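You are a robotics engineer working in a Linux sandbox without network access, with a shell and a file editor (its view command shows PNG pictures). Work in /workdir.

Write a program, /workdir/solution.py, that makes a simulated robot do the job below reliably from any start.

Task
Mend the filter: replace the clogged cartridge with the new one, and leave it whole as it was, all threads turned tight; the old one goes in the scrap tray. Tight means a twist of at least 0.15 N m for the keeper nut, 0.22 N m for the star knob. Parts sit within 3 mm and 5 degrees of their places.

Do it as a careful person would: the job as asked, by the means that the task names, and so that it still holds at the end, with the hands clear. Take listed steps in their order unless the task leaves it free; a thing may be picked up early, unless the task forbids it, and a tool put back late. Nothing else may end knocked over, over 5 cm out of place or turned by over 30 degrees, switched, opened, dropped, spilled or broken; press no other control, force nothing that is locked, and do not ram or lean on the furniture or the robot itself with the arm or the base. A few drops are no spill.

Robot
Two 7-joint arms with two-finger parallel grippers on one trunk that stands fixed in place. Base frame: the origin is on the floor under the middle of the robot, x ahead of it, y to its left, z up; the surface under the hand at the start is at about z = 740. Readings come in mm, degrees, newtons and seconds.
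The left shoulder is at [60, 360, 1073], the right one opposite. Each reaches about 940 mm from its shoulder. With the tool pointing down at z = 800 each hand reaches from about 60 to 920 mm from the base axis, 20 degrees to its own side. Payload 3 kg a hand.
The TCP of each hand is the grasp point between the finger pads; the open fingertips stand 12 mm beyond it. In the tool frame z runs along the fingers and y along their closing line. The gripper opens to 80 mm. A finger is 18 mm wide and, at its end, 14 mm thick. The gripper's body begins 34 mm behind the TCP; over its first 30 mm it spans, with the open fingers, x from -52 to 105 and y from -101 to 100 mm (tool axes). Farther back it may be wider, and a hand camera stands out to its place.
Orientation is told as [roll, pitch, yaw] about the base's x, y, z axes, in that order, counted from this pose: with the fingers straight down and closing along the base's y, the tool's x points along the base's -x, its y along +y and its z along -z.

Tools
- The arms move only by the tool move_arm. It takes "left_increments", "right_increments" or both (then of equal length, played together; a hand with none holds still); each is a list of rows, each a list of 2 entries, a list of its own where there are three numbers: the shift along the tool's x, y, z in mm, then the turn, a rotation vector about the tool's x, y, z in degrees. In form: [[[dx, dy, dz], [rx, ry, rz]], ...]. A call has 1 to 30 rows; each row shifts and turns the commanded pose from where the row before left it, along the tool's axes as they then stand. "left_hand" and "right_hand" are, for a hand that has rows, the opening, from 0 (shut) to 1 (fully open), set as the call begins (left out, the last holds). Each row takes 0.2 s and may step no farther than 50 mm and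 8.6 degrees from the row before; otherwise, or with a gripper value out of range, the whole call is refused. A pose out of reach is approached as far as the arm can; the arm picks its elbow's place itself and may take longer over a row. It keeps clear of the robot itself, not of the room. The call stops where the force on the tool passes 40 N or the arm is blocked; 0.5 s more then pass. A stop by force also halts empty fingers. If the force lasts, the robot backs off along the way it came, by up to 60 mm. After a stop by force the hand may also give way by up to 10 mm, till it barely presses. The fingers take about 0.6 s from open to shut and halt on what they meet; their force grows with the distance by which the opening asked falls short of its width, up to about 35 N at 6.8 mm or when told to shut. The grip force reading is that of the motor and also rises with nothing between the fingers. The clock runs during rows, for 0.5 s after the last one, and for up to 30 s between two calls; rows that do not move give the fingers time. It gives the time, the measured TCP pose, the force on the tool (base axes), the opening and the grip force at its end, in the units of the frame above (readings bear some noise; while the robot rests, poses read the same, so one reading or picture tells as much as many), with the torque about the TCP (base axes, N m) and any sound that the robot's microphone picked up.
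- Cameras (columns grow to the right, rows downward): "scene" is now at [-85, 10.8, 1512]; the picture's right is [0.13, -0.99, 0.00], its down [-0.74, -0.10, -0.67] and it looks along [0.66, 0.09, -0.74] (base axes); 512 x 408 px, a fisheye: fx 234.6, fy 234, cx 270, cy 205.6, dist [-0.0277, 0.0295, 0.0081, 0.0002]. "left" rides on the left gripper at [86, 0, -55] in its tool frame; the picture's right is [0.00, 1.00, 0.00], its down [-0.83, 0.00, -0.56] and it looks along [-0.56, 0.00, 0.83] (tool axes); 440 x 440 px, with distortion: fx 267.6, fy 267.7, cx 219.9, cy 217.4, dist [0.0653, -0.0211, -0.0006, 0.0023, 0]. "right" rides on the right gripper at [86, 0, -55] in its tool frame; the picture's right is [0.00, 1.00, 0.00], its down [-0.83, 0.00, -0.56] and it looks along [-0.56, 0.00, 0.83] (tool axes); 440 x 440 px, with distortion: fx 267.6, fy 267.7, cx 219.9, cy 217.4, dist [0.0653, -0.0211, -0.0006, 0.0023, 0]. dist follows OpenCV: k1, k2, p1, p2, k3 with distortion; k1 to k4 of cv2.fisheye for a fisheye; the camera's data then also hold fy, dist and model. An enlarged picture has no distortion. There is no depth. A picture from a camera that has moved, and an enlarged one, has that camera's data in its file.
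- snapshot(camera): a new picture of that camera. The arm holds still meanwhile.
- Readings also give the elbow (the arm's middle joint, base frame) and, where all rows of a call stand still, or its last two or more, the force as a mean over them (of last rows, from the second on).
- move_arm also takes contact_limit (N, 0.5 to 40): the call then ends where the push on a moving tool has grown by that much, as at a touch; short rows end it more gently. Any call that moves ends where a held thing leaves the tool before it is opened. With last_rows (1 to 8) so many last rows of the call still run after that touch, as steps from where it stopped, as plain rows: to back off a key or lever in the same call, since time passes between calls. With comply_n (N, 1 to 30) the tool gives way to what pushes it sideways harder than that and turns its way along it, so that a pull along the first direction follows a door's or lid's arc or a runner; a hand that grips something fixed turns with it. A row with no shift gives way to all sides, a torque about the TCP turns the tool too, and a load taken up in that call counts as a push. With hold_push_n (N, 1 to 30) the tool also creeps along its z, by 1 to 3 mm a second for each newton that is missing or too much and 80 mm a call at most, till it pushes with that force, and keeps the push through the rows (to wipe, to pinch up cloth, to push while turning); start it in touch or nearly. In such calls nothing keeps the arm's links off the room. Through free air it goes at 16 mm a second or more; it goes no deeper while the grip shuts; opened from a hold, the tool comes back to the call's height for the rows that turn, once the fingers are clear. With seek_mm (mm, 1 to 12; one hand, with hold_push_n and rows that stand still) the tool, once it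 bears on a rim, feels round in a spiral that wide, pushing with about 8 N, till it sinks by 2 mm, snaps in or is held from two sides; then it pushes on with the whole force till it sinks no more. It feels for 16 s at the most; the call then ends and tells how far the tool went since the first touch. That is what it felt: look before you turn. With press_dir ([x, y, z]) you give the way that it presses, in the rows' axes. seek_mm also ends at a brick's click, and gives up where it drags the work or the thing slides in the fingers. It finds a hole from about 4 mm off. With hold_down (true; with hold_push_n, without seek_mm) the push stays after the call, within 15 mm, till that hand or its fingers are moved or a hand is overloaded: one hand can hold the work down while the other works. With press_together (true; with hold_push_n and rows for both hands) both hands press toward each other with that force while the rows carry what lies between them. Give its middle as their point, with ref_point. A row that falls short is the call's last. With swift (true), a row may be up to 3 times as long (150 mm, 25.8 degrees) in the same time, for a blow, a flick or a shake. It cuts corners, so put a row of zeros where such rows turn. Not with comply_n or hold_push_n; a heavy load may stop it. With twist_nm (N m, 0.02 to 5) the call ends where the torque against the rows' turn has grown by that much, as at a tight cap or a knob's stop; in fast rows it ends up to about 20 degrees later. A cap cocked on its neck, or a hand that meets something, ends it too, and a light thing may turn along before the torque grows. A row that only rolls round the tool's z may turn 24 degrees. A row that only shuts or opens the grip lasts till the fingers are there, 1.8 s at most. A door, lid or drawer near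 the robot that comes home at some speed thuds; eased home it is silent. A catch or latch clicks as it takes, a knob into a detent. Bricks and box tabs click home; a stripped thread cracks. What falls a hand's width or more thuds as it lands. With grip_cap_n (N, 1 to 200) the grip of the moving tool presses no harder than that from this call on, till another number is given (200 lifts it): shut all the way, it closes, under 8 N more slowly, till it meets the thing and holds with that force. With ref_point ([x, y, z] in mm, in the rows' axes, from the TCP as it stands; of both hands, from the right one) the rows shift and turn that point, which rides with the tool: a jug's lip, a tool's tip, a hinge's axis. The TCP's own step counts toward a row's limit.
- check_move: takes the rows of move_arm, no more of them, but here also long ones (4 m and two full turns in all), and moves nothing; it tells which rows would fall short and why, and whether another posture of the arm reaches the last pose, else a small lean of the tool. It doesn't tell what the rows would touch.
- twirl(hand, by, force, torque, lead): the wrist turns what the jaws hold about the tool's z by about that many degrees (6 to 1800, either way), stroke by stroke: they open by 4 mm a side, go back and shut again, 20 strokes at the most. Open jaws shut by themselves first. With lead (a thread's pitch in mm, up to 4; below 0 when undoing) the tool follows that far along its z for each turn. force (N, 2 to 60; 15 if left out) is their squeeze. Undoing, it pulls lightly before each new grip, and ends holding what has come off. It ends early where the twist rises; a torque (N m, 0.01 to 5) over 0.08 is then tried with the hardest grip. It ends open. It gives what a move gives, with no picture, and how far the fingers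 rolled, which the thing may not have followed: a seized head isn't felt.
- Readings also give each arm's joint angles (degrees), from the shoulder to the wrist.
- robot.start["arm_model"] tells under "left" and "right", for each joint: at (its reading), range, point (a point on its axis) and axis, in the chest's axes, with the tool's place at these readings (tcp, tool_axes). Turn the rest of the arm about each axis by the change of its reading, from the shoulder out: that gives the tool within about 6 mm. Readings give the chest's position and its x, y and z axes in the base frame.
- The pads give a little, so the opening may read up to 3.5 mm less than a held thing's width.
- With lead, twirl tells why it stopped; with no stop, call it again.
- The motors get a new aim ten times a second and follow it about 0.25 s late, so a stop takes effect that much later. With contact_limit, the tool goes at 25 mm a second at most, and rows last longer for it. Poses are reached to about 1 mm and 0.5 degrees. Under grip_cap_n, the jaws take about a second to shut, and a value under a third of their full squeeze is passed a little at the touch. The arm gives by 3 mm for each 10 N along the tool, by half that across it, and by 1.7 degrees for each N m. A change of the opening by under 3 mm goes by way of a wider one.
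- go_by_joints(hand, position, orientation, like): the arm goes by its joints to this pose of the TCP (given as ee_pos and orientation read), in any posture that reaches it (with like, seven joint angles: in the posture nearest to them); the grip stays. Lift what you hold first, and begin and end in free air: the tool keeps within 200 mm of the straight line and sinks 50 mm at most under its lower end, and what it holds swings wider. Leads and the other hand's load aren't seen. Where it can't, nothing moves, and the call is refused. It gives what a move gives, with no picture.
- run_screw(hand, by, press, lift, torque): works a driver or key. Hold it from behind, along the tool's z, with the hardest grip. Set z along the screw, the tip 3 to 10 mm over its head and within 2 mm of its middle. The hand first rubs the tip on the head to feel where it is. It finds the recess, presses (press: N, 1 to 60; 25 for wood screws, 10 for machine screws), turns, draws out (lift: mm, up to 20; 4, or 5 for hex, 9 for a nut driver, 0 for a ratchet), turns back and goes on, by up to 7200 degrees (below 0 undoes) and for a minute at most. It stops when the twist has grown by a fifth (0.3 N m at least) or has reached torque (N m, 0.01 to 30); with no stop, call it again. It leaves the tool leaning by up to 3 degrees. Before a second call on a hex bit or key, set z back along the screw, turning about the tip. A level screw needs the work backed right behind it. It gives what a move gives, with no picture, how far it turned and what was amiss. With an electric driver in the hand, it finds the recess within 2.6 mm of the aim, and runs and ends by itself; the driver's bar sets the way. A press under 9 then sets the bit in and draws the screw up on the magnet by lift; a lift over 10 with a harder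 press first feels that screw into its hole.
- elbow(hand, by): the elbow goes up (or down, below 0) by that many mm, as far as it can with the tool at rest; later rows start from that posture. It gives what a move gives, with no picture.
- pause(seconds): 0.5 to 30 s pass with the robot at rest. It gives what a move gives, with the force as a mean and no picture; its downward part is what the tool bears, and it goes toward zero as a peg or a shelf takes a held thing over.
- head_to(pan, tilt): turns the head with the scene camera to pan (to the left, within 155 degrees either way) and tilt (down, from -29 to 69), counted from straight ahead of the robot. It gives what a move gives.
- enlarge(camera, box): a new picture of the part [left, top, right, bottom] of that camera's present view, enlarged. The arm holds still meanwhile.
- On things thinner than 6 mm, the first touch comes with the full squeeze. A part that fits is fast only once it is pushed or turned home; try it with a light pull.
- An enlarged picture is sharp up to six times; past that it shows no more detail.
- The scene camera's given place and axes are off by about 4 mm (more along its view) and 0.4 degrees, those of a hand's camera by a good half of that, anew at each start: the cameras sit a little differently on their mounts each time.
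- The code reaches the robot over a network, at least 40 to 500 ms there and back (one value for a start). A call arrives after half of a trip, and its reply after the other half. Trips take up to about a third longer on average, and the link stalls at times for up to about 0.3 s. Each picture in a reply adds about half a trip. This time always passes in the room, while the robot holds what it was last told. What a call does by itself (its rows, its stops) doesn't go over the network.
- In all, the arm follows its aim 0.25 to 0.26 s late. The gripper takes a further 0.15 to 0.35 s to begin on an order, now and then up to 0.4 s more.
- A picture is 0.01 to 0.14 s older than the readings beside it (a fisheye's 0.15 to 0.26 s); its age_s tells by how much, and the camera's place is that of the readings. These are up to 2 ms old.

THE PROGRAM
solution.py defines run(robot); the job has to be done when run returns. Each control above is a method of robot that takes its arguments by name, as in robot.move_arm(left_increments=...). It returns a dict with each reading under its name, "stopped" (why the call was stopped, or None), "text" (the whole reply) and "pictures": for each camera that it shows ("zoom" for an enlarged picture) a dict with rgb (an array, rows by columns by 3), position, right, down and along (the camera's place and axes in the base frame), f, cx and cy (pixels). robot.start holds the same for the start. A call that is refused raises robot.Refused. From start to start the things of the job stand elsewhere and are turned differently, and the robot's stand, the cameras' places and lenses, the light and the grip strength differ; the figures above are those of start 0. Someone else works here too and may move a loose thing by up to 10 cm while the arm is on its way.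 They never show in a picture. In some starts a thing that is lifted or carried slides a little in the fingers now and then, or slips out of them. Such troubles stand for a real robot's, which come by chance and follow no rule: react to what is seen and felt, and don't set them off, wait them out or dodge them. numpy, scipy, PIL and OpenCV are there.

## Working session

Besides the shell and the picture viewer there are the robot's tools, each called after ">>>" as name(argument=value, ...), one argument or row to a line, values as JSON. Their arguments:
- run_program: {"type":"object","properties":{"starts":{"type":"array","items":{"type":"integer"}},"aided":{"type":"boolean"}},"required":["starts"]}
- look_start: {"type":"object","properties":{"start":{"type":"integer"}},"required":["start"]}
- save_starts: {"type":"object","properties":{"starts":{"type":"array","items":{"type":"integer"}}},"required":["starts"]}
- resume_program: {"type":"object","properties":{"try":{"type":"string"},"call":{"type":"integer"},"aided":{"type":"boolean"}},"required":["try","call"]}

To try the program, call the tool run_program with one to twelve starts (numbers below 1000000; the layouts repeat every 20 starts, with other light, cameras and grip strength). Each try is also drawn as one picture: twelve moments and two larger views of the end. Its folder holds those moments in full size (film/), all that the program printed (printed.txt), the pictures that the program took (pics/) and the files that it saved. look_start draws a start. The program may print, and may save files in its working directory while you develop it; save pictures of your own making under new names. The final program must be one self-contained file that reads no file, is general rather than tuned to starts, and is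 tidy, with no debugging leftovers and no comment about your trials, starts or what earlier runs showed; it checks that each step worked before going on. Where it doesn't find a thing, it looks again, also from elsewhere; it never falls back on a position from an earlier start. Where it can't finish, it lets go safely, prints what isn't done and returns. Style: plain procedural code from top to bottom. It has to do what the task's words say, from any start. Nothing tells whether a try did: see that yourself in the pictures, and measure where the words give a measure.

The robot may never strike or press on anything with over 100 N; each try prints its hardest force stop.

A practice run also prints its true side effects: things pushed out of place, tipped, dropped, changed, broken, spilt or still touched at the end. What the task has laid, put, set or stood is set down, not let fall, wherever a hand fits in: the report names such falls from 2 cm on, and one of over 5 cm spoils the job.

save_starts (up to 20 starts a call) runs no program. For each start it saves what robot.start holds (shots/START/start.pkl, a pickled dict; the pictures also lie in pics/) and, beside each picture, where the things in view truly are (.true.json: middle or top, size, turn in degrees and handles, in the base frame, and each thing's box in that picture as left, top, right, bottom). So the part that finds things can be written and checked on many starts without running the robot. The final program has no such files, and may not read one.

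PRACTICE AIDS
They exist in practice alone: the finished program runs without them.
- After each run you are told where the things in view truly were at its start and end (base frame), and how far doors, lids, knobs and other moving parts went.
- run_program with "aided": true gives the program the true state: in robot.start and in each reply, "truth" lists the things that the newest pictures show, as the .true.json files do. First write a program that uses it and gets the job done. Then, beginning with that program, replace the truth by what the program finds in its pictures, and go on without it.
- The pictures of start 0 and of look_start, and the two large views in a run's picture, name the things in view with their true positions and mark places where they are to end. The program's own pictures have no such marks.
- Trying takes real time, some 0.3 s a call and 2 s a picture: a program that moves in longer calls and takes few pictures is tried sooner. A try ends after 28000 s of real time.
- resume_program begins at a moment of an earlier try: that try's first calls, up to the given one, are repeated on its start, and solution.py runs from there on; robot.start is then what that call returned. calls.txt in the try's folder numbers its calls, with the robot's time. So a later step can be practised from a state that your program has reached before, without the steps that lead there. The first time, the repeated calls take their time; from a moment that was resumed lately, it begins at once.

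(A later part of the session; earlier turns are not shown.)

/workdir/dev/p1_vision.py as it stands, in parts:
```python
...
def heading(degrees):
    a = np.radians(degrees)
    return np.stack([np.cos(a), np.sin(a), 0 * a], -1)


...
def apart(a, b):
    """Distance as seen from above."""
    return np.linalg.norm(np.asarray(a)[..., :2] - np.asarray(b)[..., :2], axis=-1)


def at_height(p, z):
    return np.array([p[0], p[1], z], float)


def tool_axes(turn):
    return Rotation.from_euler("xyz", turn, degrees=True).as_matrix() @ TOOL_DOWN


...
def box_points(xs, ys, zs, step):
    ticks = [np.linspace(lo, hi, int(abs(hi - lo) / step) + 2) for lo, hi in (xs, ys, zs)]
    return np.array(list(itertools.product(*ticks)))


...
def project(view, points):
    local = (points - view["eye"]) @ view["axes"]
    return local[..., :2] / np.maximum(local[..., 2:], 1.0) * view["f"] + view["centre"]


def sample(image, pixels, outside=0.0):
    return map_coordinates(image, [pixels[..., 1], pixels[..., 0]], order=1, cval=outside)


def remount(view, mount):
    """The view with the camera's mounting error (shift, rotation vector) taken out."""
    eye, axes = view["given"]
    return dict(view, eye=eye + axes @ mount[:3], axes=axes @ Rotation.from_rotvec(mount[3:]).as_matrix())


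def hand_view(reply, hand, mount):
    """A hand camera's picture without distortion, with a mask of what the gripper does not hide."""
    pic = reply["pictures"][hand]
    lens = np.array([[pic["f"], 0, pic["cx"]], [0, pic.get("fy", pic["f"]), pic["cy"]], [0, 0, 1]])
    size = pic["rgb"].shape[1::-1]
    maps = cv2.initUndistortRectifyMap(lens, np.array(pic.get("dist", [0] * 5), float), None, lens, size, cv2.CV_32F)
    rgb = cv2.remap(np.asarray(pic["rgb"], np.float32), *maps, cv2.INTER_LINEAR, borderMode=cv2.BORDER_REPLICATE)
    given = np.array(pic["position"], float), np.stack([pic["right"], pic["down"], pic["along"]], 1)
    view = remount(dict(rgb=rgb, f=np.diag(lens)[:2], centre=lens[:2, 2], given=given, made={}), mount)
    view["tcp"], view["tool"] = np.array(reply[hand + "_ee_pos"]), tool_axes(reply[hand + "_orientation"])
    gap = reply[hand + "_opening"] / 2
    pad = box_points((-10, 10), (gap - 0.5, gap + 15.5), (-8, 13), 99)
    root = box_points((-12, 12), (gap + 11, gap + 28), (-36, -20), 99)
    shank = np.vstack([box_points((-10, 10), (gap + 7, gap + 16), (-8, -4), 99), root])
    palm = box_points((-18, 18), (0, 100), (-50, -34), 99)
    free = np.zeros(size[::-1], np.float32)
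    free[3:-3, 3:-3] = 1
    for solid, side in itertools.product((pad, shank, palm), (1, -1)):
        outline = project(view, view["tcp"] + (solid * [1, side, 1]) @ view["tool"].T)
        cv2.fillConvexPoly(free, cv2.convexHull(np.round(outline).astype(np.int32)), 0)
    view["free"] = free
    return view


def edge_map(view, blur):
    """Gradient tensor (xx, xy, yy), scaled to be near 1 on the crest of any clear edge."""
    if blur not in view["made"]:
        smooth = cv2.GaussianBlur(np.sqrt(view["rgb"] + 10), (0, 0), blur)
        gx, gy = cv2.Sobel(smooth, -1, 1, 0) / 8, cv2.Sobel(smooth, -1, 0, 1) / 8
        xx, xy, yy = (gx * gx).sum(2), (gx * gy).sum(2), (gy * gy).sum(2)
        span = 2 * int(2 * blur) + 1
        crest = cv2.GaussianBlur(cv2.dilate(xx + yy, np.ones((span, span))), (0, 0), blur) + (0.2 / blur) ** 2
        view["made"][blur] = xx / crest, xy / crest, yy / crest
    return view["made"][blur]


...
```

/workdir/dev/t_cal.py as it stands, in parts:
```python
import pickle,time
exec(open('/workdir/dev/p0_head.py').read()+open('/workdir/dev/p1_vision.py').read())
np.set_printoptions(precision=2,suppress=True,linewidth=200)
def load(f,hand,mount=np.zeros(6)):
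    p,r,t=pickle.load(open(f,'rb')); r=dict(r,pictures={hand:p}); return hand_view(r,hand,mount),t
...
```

```bash
cd /workdir; cat > dev/p0_head.py <<'E'
"""Replace the clogged cartridge of the rain water filter.

All parts sit on one upright rod. The star knob, the collar and the bowl are held from above.
The parts below them are held with a leaning hand, so that the rod passes beside the palm.
Lengths are in mm, angles in degrees; a hand's turn is [roll, pitch, yaw] with an unwrapped yaw.
A part's pose is (foot, axis): the middle of its lower face and the way to its upper one.
"""
import itertools

import cv2
import numpy as np
from scipy.ndimage import distance_transform_edt, map_coordinates
from scipy.optimize import least_squares
from scipy.spatial.transform import Rotation

UP = np.array([0.0, 0.0, 1.0])
TOOL_DOWN = np.diag([-1.0, 1.0, -1.0])
SIDE = {"left": 1, "right": -1}
OTHER = {"left": "right", "right": "left"}
STILL = [[0, 0, 0], [0, 0, 0]]
FULL_OPENING = 80.0
CAMERA_AT = np.array([86.0, 0.0, -55.0])
ROUGH_TABLE_HEIGHT = 740.0

# drums: (radius, from, to) of the opaque cylinders, the one with the hole first; seat: height of the
# foot over the table when fitted; hold: height of the TCP over the foot; pitch: lean of the hand;
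# lead, thread, tight: a thread's pitch, its length and the twist that the task asks for.
PARTS = {
    "star knob": dict(drums=[(16.5, 0, 16)], hole=4.3, colour="black", seat=166, hold=13.5, pitch=0,
                      lead=1.25, thread=8, tight=0.22),
    "sealing collar": dict(drums=[(12.9, 0, 9)], hole=5.4, colour="red", seat=157, hold=13.5, pitch=0),
    "filter bowl": dict(drums=[(16, 110, 127), (37.5, 105, 110)], hole=5.3, colour="blue", seat=30,
                        hold=124.5, pitch=0),
    "keeper nut": dict(drums=[(15.5, 0, 14)], hole=5.3, colour="white", seat=116, hold=17, pitch=43,
                       lead=1.5, thread=9.5, tight=0.15),
    "carbon block": dict(drums=[(26, 0, 36)], hole=7, colour="black", seat=80, hold=24, pitch=43),
    "clogged cartridge": dict(drums=[(26, 0, 50)], hole=6.3, colour="brown", seat=30, hold=44, pitch=68),
    "new cartridge": dict(drums=[(26, 0, 50)], hole=6.3, colour="white", seat=30, hold=41, pitch=68),
}
ROD_TOP = 180.0
TRAY_SIZE, TRAY_RIM, TRAY_FLOOR = np.array([110.0, 130.0]), 25.0, 4.0

# The map of the table, as seen from above.
CELL = 4.0
GRID = np.stack(np.meshgrid(np.arange(160, 1240, CELL), np.arange(-800, 900, CELL), [0.0], indexing="ij"), -1)[:, :, 0]


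class Slipped(Exception):
    """The held part has left the fingers."""


class Trouble(Exception):
    """A step did not work."""


E
python3 - <<'E'
s=open('/workdir/dev/p1_vision.py').read()
a=s.index('def hand_view'); b=s.index('def edge_map')
s=s[:a]+'''def make_view(reply, camera, mount):
    """A picture without distortion, with a mask of what the camera's own gripper does not hide."""
    pic = reply["pictures"][camera]
    lens = np.array([[pic["f"], 0, pic["cx"]], [0, pic.get("fy", pic["f"]), pic["cy"]], [0, 0, 1]])
    size = pic["rgb"].shape[1::-1]
    model = cv2.fisheye if pic.get("model") == "fisheye" else cv2
    dist = np.array(pic.get("dist", [0] * 4), float)
    maps = model.initUndistortRectifyMap(lens, dist, np.eye(3), lens, size, cv2.CV_32F)
    rgb = cv2.remap(np.asarray(pic["rgb"], np.float32), *maps, cv2.INTER_LINEAR, borderMode=cv2.BORDER_REPLICATE)
    given = np.array(pic["position"], float), np.stack([pic["right"], pic["down"], pic["along"]], 1)
    free = np.zeros(size[::-1], np.float32)
    free[3:-3, 3:-3] = 1
    view = remount(dict(rgb=rgb, f=np.diag(lens)[:2], centre=lens[:2, 2], given=given, free=free, made={}), mount)
    if camera in SIDE:
        tcp, tool = np.array(reply[camera + "_ee_pos"]), tool_axes(reply[camera + "_orientation"])
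        gap = reply[camera + "_opening"] / 2
        pad = box_points((-10, 10), (gap - 0.5, gap + 15.5), (-8, 13), 99)
        root = box_points((-12, 12), (gap + 11, gap + 28), (-36, -20), 99)
        shank = np.vstack([box_points((-10, 10), (gap + 7, gap + 16), (-8, -4), 99), root])
        palm = box_points((-18, 18), (0, 100), (-50, -34), 99)
        for solid, side in itertools.product((pad, shank, palm), (1, -1)):
            corners = project(view, tcp + (solid * [1, side, 1]) @ tool.T)
            cv2.fillConvexPoly(free, cv2.convexHull(np.round(corners).astype(np.int32)), 0)
    return view


def from_above(view, image, z):
    """The image laid on the map, as if all that it shows were at height z."""
    return sample(image * view["free"], project(view, GRID + z * UP))


def likeness(job, view, colour):
    """How much each pixel has the colour, 0 to 1. The table sets what counts as grey."""
    pixels = project(view, GRID[job["bare"]][::7] + job["table"] * UP)
    columns, rows = pixels[sample(view["free"], pixels) > 0.5].astype(int).T
    grey = np.median(view["rgb"][rows, columns] if len(rows) > 50 else view["rgb"].reshape(-1, 3), 0)
    shade = (cv2.GaussianBlur(view["rgb"], (0, 0), 0.7) + 5) / (grey + 5)
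    r, g, b = np.moveaxis(shade, -1, 0)
    low, high = shade.min(2), shade.max(2)
    tests = {
        "black": lambda: [(0.78 - high) / 0.15, (0.2 - high + low) / 0.08],
        "white": lambda: [(low - 1.1) / 0.3, (1.45 - high / low) / 0.15],
        "grey": lambda: [(low - 0.45) / 0.1, (1.5 - high) / 0.1, (1.2 - high / low) / 0.06],
        "blue": lambda: [(b / r - 1.35) / 0.4, (b / g - 1.1) / 0.2],
        "green": lambda: [(g / r - 1.15) / 0.2, (g / b - 1.15) / 0.2],
        "orange": lambda: [(r / b - 2) / 0.6, (r / g - 1.45) / 0.25, (r - 0.6) / 0.2],
        "red": lambda: [(r / g - 1.9) / 0.9, (r - 0.6) / 0.2],
        "brown": lambda: [(r / b - 1.4) / 0.4, (r / g - 1.15) / 0.15, np.maximum(1.95 - r / g, 1.05 - r) / 0.25],
    }
    return np.clip(np.min(tests[colour](), 0), 0, 1).astype(np.float32)


'''+s[b:]
open('/workdir/dev/p1_vision.py','w').write(s)
E
cat > dev/t_scene.py <<'E'
import pickle,time,sys,json
exec(open('/workdir/dev/p0_head.py').read()+open('/workdir/dev/p1_vision.py').read()+open('/workdir/dev/p2_scene.py').read())
np.set_printoptions(precision=1,suppress=True,linewidth=200)
ims=[]
for s in map(int,sys.argv[1:]):
    st=pickle.load(open(f'/workdir/shots/{s}/start.pkl','rb'))
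    t=json.load(open(f'/workdir/shots/{s}/pics/000_scene.true.json'))['things']; F=np.array([x['centre'] for x in t if x['name']=='star knob'][0])
    job=dict(table=740.,bare=apart(GRID,(600,0))<250)
    v=make_view(st,'scene',np.zeros(6)); t0=time.time()
    f=spot_filter(job,v); job['rod']=at_height(F,740)
    v=remount(v,np.r_[(job['rod']-f)@v['axes'],0,0,0])
    tr=spot_tray(job,v)
    chart_table(job,v)
    print(s,(f-F)[:2],(tr[0]-F)[:2]-[15,-270],round(tr[1]),round(time.time()-t0,2))
    im=np.dstack([from_above(v,v['rgb'][...,i],740) for i in range(3)]).astype(np.uint8).copy()
    for m,c in ((job['bare'],(0,255,0)),(job['fixed']>0,(255,0,0)),(job['fixed']>200,(255,0,255))):
        cv2.drawContours(im,cv2.findContours(m.astype(np.uint8),cv2.RETR_LIST,cv2.CHAIN_APPROX_NONE)[0],-1,c,1)
    ims.append(im[::-1,::-1])
while len(ims)%4: ims.append(ims[0]*0)
cv2.imwrite('/workdir/pics/sc.png',np.vstack([np.hstack(ims[i:i+4]) for i in range(0,len(ims),4)])[...,::-1])
E
cat > dev/p2_scene.py <<'E'


# ---------------------------------------------------------------- the scene camera

def spot_filter(job, view):
    """The place on the table with a blue base, a blue lid and a black knob over it, or None."""
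    blue, black = likeness(job, view, "blue"), likeness(job, view, "black")
    marks = [(blue, (-25, y, 140), 1) for y in (-20, 0, 20)] + [(blue, (0, y, 140), 1) for y in (-28, 28)]
    marks += [(blue, (-15, y, z), 1) for y in (-37, 37) for z in (15, 30)] + [(black, (0, 0, 178), 2)]
    marks += [(blue, (0, y, z), -1) for y in (-50, 50) for z in (90, 140)]
    marks += [(blue, (0, 0, 200), -1), (blue, (-62, 0, 0), -1), (black, (0, 0, 215), -1)]
    places = GRID[(GRID[..., 0] < 1000) & (abs(GRID[..., 1]) < 500)] + job["table"] * UP
    score = sum(weight * sample(image, project(view, places + offset)) for image, offset, weight in marks)
    best = places[np.argmax(score)]
    return places[(score > score.max() - 1) & (apart(places, best) < 20)].mean(0) if score.max() > 6 else None


def spot_tray(job, view):
    """The middle and the yaw of the orange scrap tray, or None."""
    orange = from_above(view, likeness(job, view, "orange"), job["table"] + 0.7 * TRAY_RIM) > 0.5
    orange = cv2.morphologyEx(orange.astype(np.uint8), cv2.MORPH_CLOSE, np.ones((3, 3)))
    count, labels, stats, _ = cv2.connectedComponentsWithStats(orange)
    trays = []
    for label in range(1, count):
        if stats[label, cv2.CC_STAT_AREA] * CELL ** 2 > 0.4 * TRAY_SIZE.prod():
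            middle, size, yaw = cv2.minAreaRect(GRID[labels == label][:, :2].astype(np.float32))
            if abs(np.sort(size) - TRAY_SIZE).max() < 25:
                trays.append((at_height(middle, job["table"]), (yaw + 45) % 90 - 45))
    return min(trays, key=lambda tray: apart(tray[0], job["rod"]), default=None)


def chart_table(job, view):
    """Note where the table is bare, and how high the leaflet, the hoses and the filter's base stand."""
    def chart(colour, z=0):
        return (from_above(view, likeness(job, view, colour), job["table"] + z) > 0.5).astype(np.uint8)

    white = cv2.morphologyEx(chart("white"), cv2.MORPH_OPEN, np.ones((1, 21), np.uint8))
    white[GRID[..., 0] < job["rod"][0]] = 0
    behind = np.maximum.accumulate(white, 0)
    heights = np.minimum(2.8 * CELL * distance_transform_edt(behind), 270)
    offset = abs(GRID - job["rod"])
    for area, top in ((chart("green", 18), 32), ((offset[..., 0] < 12) & (offset[..., 1] < 68), 10),
                      (apart(GRID, job["rod"]) < 47, 36), (apart(GRID, job["rod"]) < 8, ROD_TOP)):
        heights = np.maximum(heights, top * area)
    job["fixed"] = heights.astype(np.float32)
    grey = cv2.morphologyEx(chart("grey") * (1 - behind), cv2.MORPH_OPEN, np.ones((7, 7), np.uint8))
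    rim = max(cv2.findContours(grey, cv2.RETR_EXTERNAL, cv2.CHAIN_APPROX_SIMPLE)[0], key=cv2.contourArea)
    job["top"] = cv2.fillConvexPoly(np.zeros_like(grey), cv2.convexHull(rim), 1) > 0
    job["bare"] = job["top"] & (heights == 0)
E
python3 dev/t_scene.py $(seq 0 19)
```

```text
0 [4.3 3.1] [-2. -2.] 0 0.18
1 [ 4.2 -0.4] [-2.  2.] 0 0.17
2 [ 6.2 -1.2] [-6.  0.] 0 0.16
3 [-0.2  6.8] [-2.  0.] 0 0.17
4 [-3.1  0.3] [2. 2.] 0 0.17
5 [5.7 4.9] [ 0. -2.] 0 0.18
6 [5.9 4. ] [ 2. -4.] 0 0.16
7 [4.3 2.3] [-4.  0.] 0 0.17
8 [1.3 7.1] [-4.  0.] 0 0.17
9 [17.3  7.7] [-6. -2.] 0 0.16
10 [6.8 8.3] [-4.  0.] 0 0.17
11 [-6.3  9.3] [-4.  0.] 0 0.17
12 [4.5 1.9] [0. 2.] 0 0.17
13 [-3. -6.] [-2.  0.] 0 0.16
14 [-4.3  0. ] [-4.  4.] 0 0.16
15 [14.   6.2] [-2. -2.] 0 0.16
16 [-1.4 -1.7] [-4. -2.] 0 0.16
17 [-3.6 -1.3] [-4.  0.] 0 0.17
18 [-1.5  0.2] [-2.  4.] 0 0.16
19 [-0.5  5.6] [0. 2.] 0 0.16
```

View /workdir/pics/sc.png

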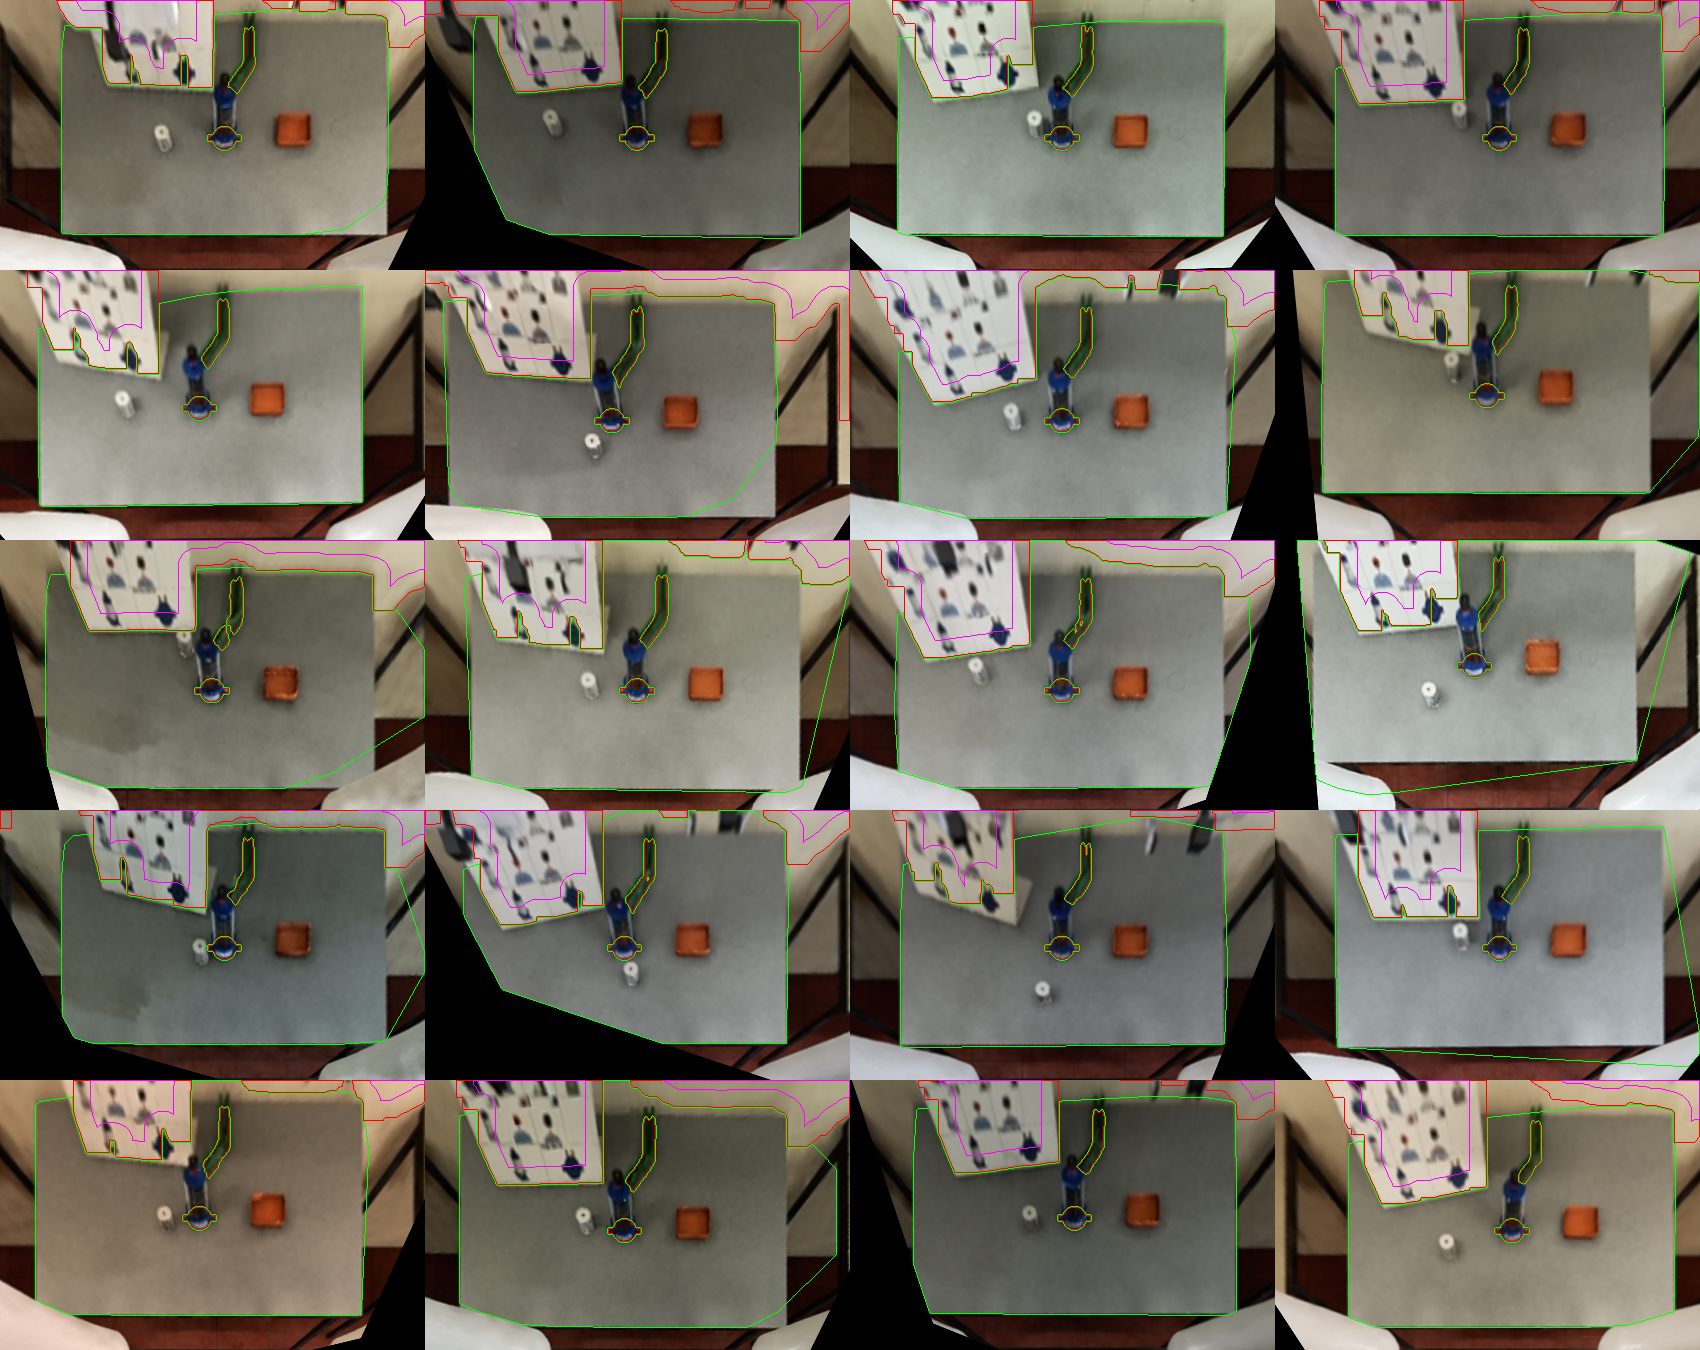

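```bash
cd /workdir; python3 - <<'E'
s=open('/workdir/dev/p2_scene.py').read()
a=s.index('def chart_table')
s=s[:a]+'''def leaflet_heights(job, view):
    """The map of the leaflet, a leaning white board, from the bright straight edge at its foot."""
    light = cv2.GaussianBlur(np.log(from_above(view, view["rgb"].mean(2), job["table"]) + 20), (0, 0), 1)
    edge = np.clip(cv2.Sobel(light, -1, 0, 1) / 8, -0.05, 0.1)
    edge[(abs(GRID - job["rod"] - [150, 0, 0])[..., :2] > [270, 620]).any(2)] = 0
    along = np.arange(-LEAFLET_WIDTH / 2, LEAFLET_WIDTH / 2, CELL)[:, None]
    found = []
    for yaw in range(-40, 41, 2):
        line = np.zeros((121, 121), np.float32)
        line[tuple(np.round(60 + along * heading(yaw + 90)[:2] / CELL).astype(int).T)] = 1 / len(along)
        score = cv2.filter2D(edge, -1, line, borderType=cv2.BORDER_CONSTANT)
        found.append((score.max(), yaw, GRID.reshape(-1, 3)[score.argmax()]))
    score, yaw, middle = max(found)
    depth, aside = (GRID - middle) @ heading(yaw), (GRID - middle) @ heading(yaw + 90)
    inside = (abs(aside) < LEAFLET_WIDTH / 2 + 15) & (depth < LEAFLET_DEPTH) & (score > 0.02)
    return np.clip(2.8 * (depth + CELL), 0, LEAFLET_HEIGHT) * inside


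def chart_table(job, view):
    """Note where the table is bare, and how high the leaflet, the hoses and the filter's base stand."""
    offset, away = GRID - job["rod"], apart(GRID, job["rod"])
    hoses = from_above(view, likeness(job, view, "green"), job["table"] + 18) > 0.5
    hoses |= (abs(offset[..., 0] - 90) < 90) & (abs(offset[..., 1]) < 28)
    lugs = (abs(offset[..., 0]) < 12) & (abs(offset[..., 1]) < 68)
    layers = [leaflet_heights(job, view), 30 * hoses, 10 * lugs, 36 * (away < 47), ROD_TOP * (away < 8)]
    job["fixed"] = np.max(layers, 0).astype(np.float32)
    grey = from_above(view, likeness(job, view, "grey"), job["table"])
    rows = grey[:, abs(offset[0, :, 1]) < 300].mean(1) > 0.3
    columns = grey[abs(offset[:, 0, 0] + 200) < 80].mean(0) > 0.6
    job["top"] = np.outer(rows, columns)
    job["bare"] = job["top"] & (job["fixed"] == 0)
'''
open('/workdir/dev/p2_scene.py','w').write(s)
s=open('/workdir/dev/p0_head.py').read()
s=s.replace("25.0, 4.0\n","25.0, 4.0\nLEAFLET_WIDTH, LEAFLET_DEPTH, LEAFLET_HEIGHT = 420.0, 200.0, 270.0\n")
open('/workdir/dev/p0_head.py','w').write(s)
E
python3 dev/t_scene.py $(seq 0 19) | tail -1
```

```text
19 [-0.5  5.6] [0. 2.] 0 0.28
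```

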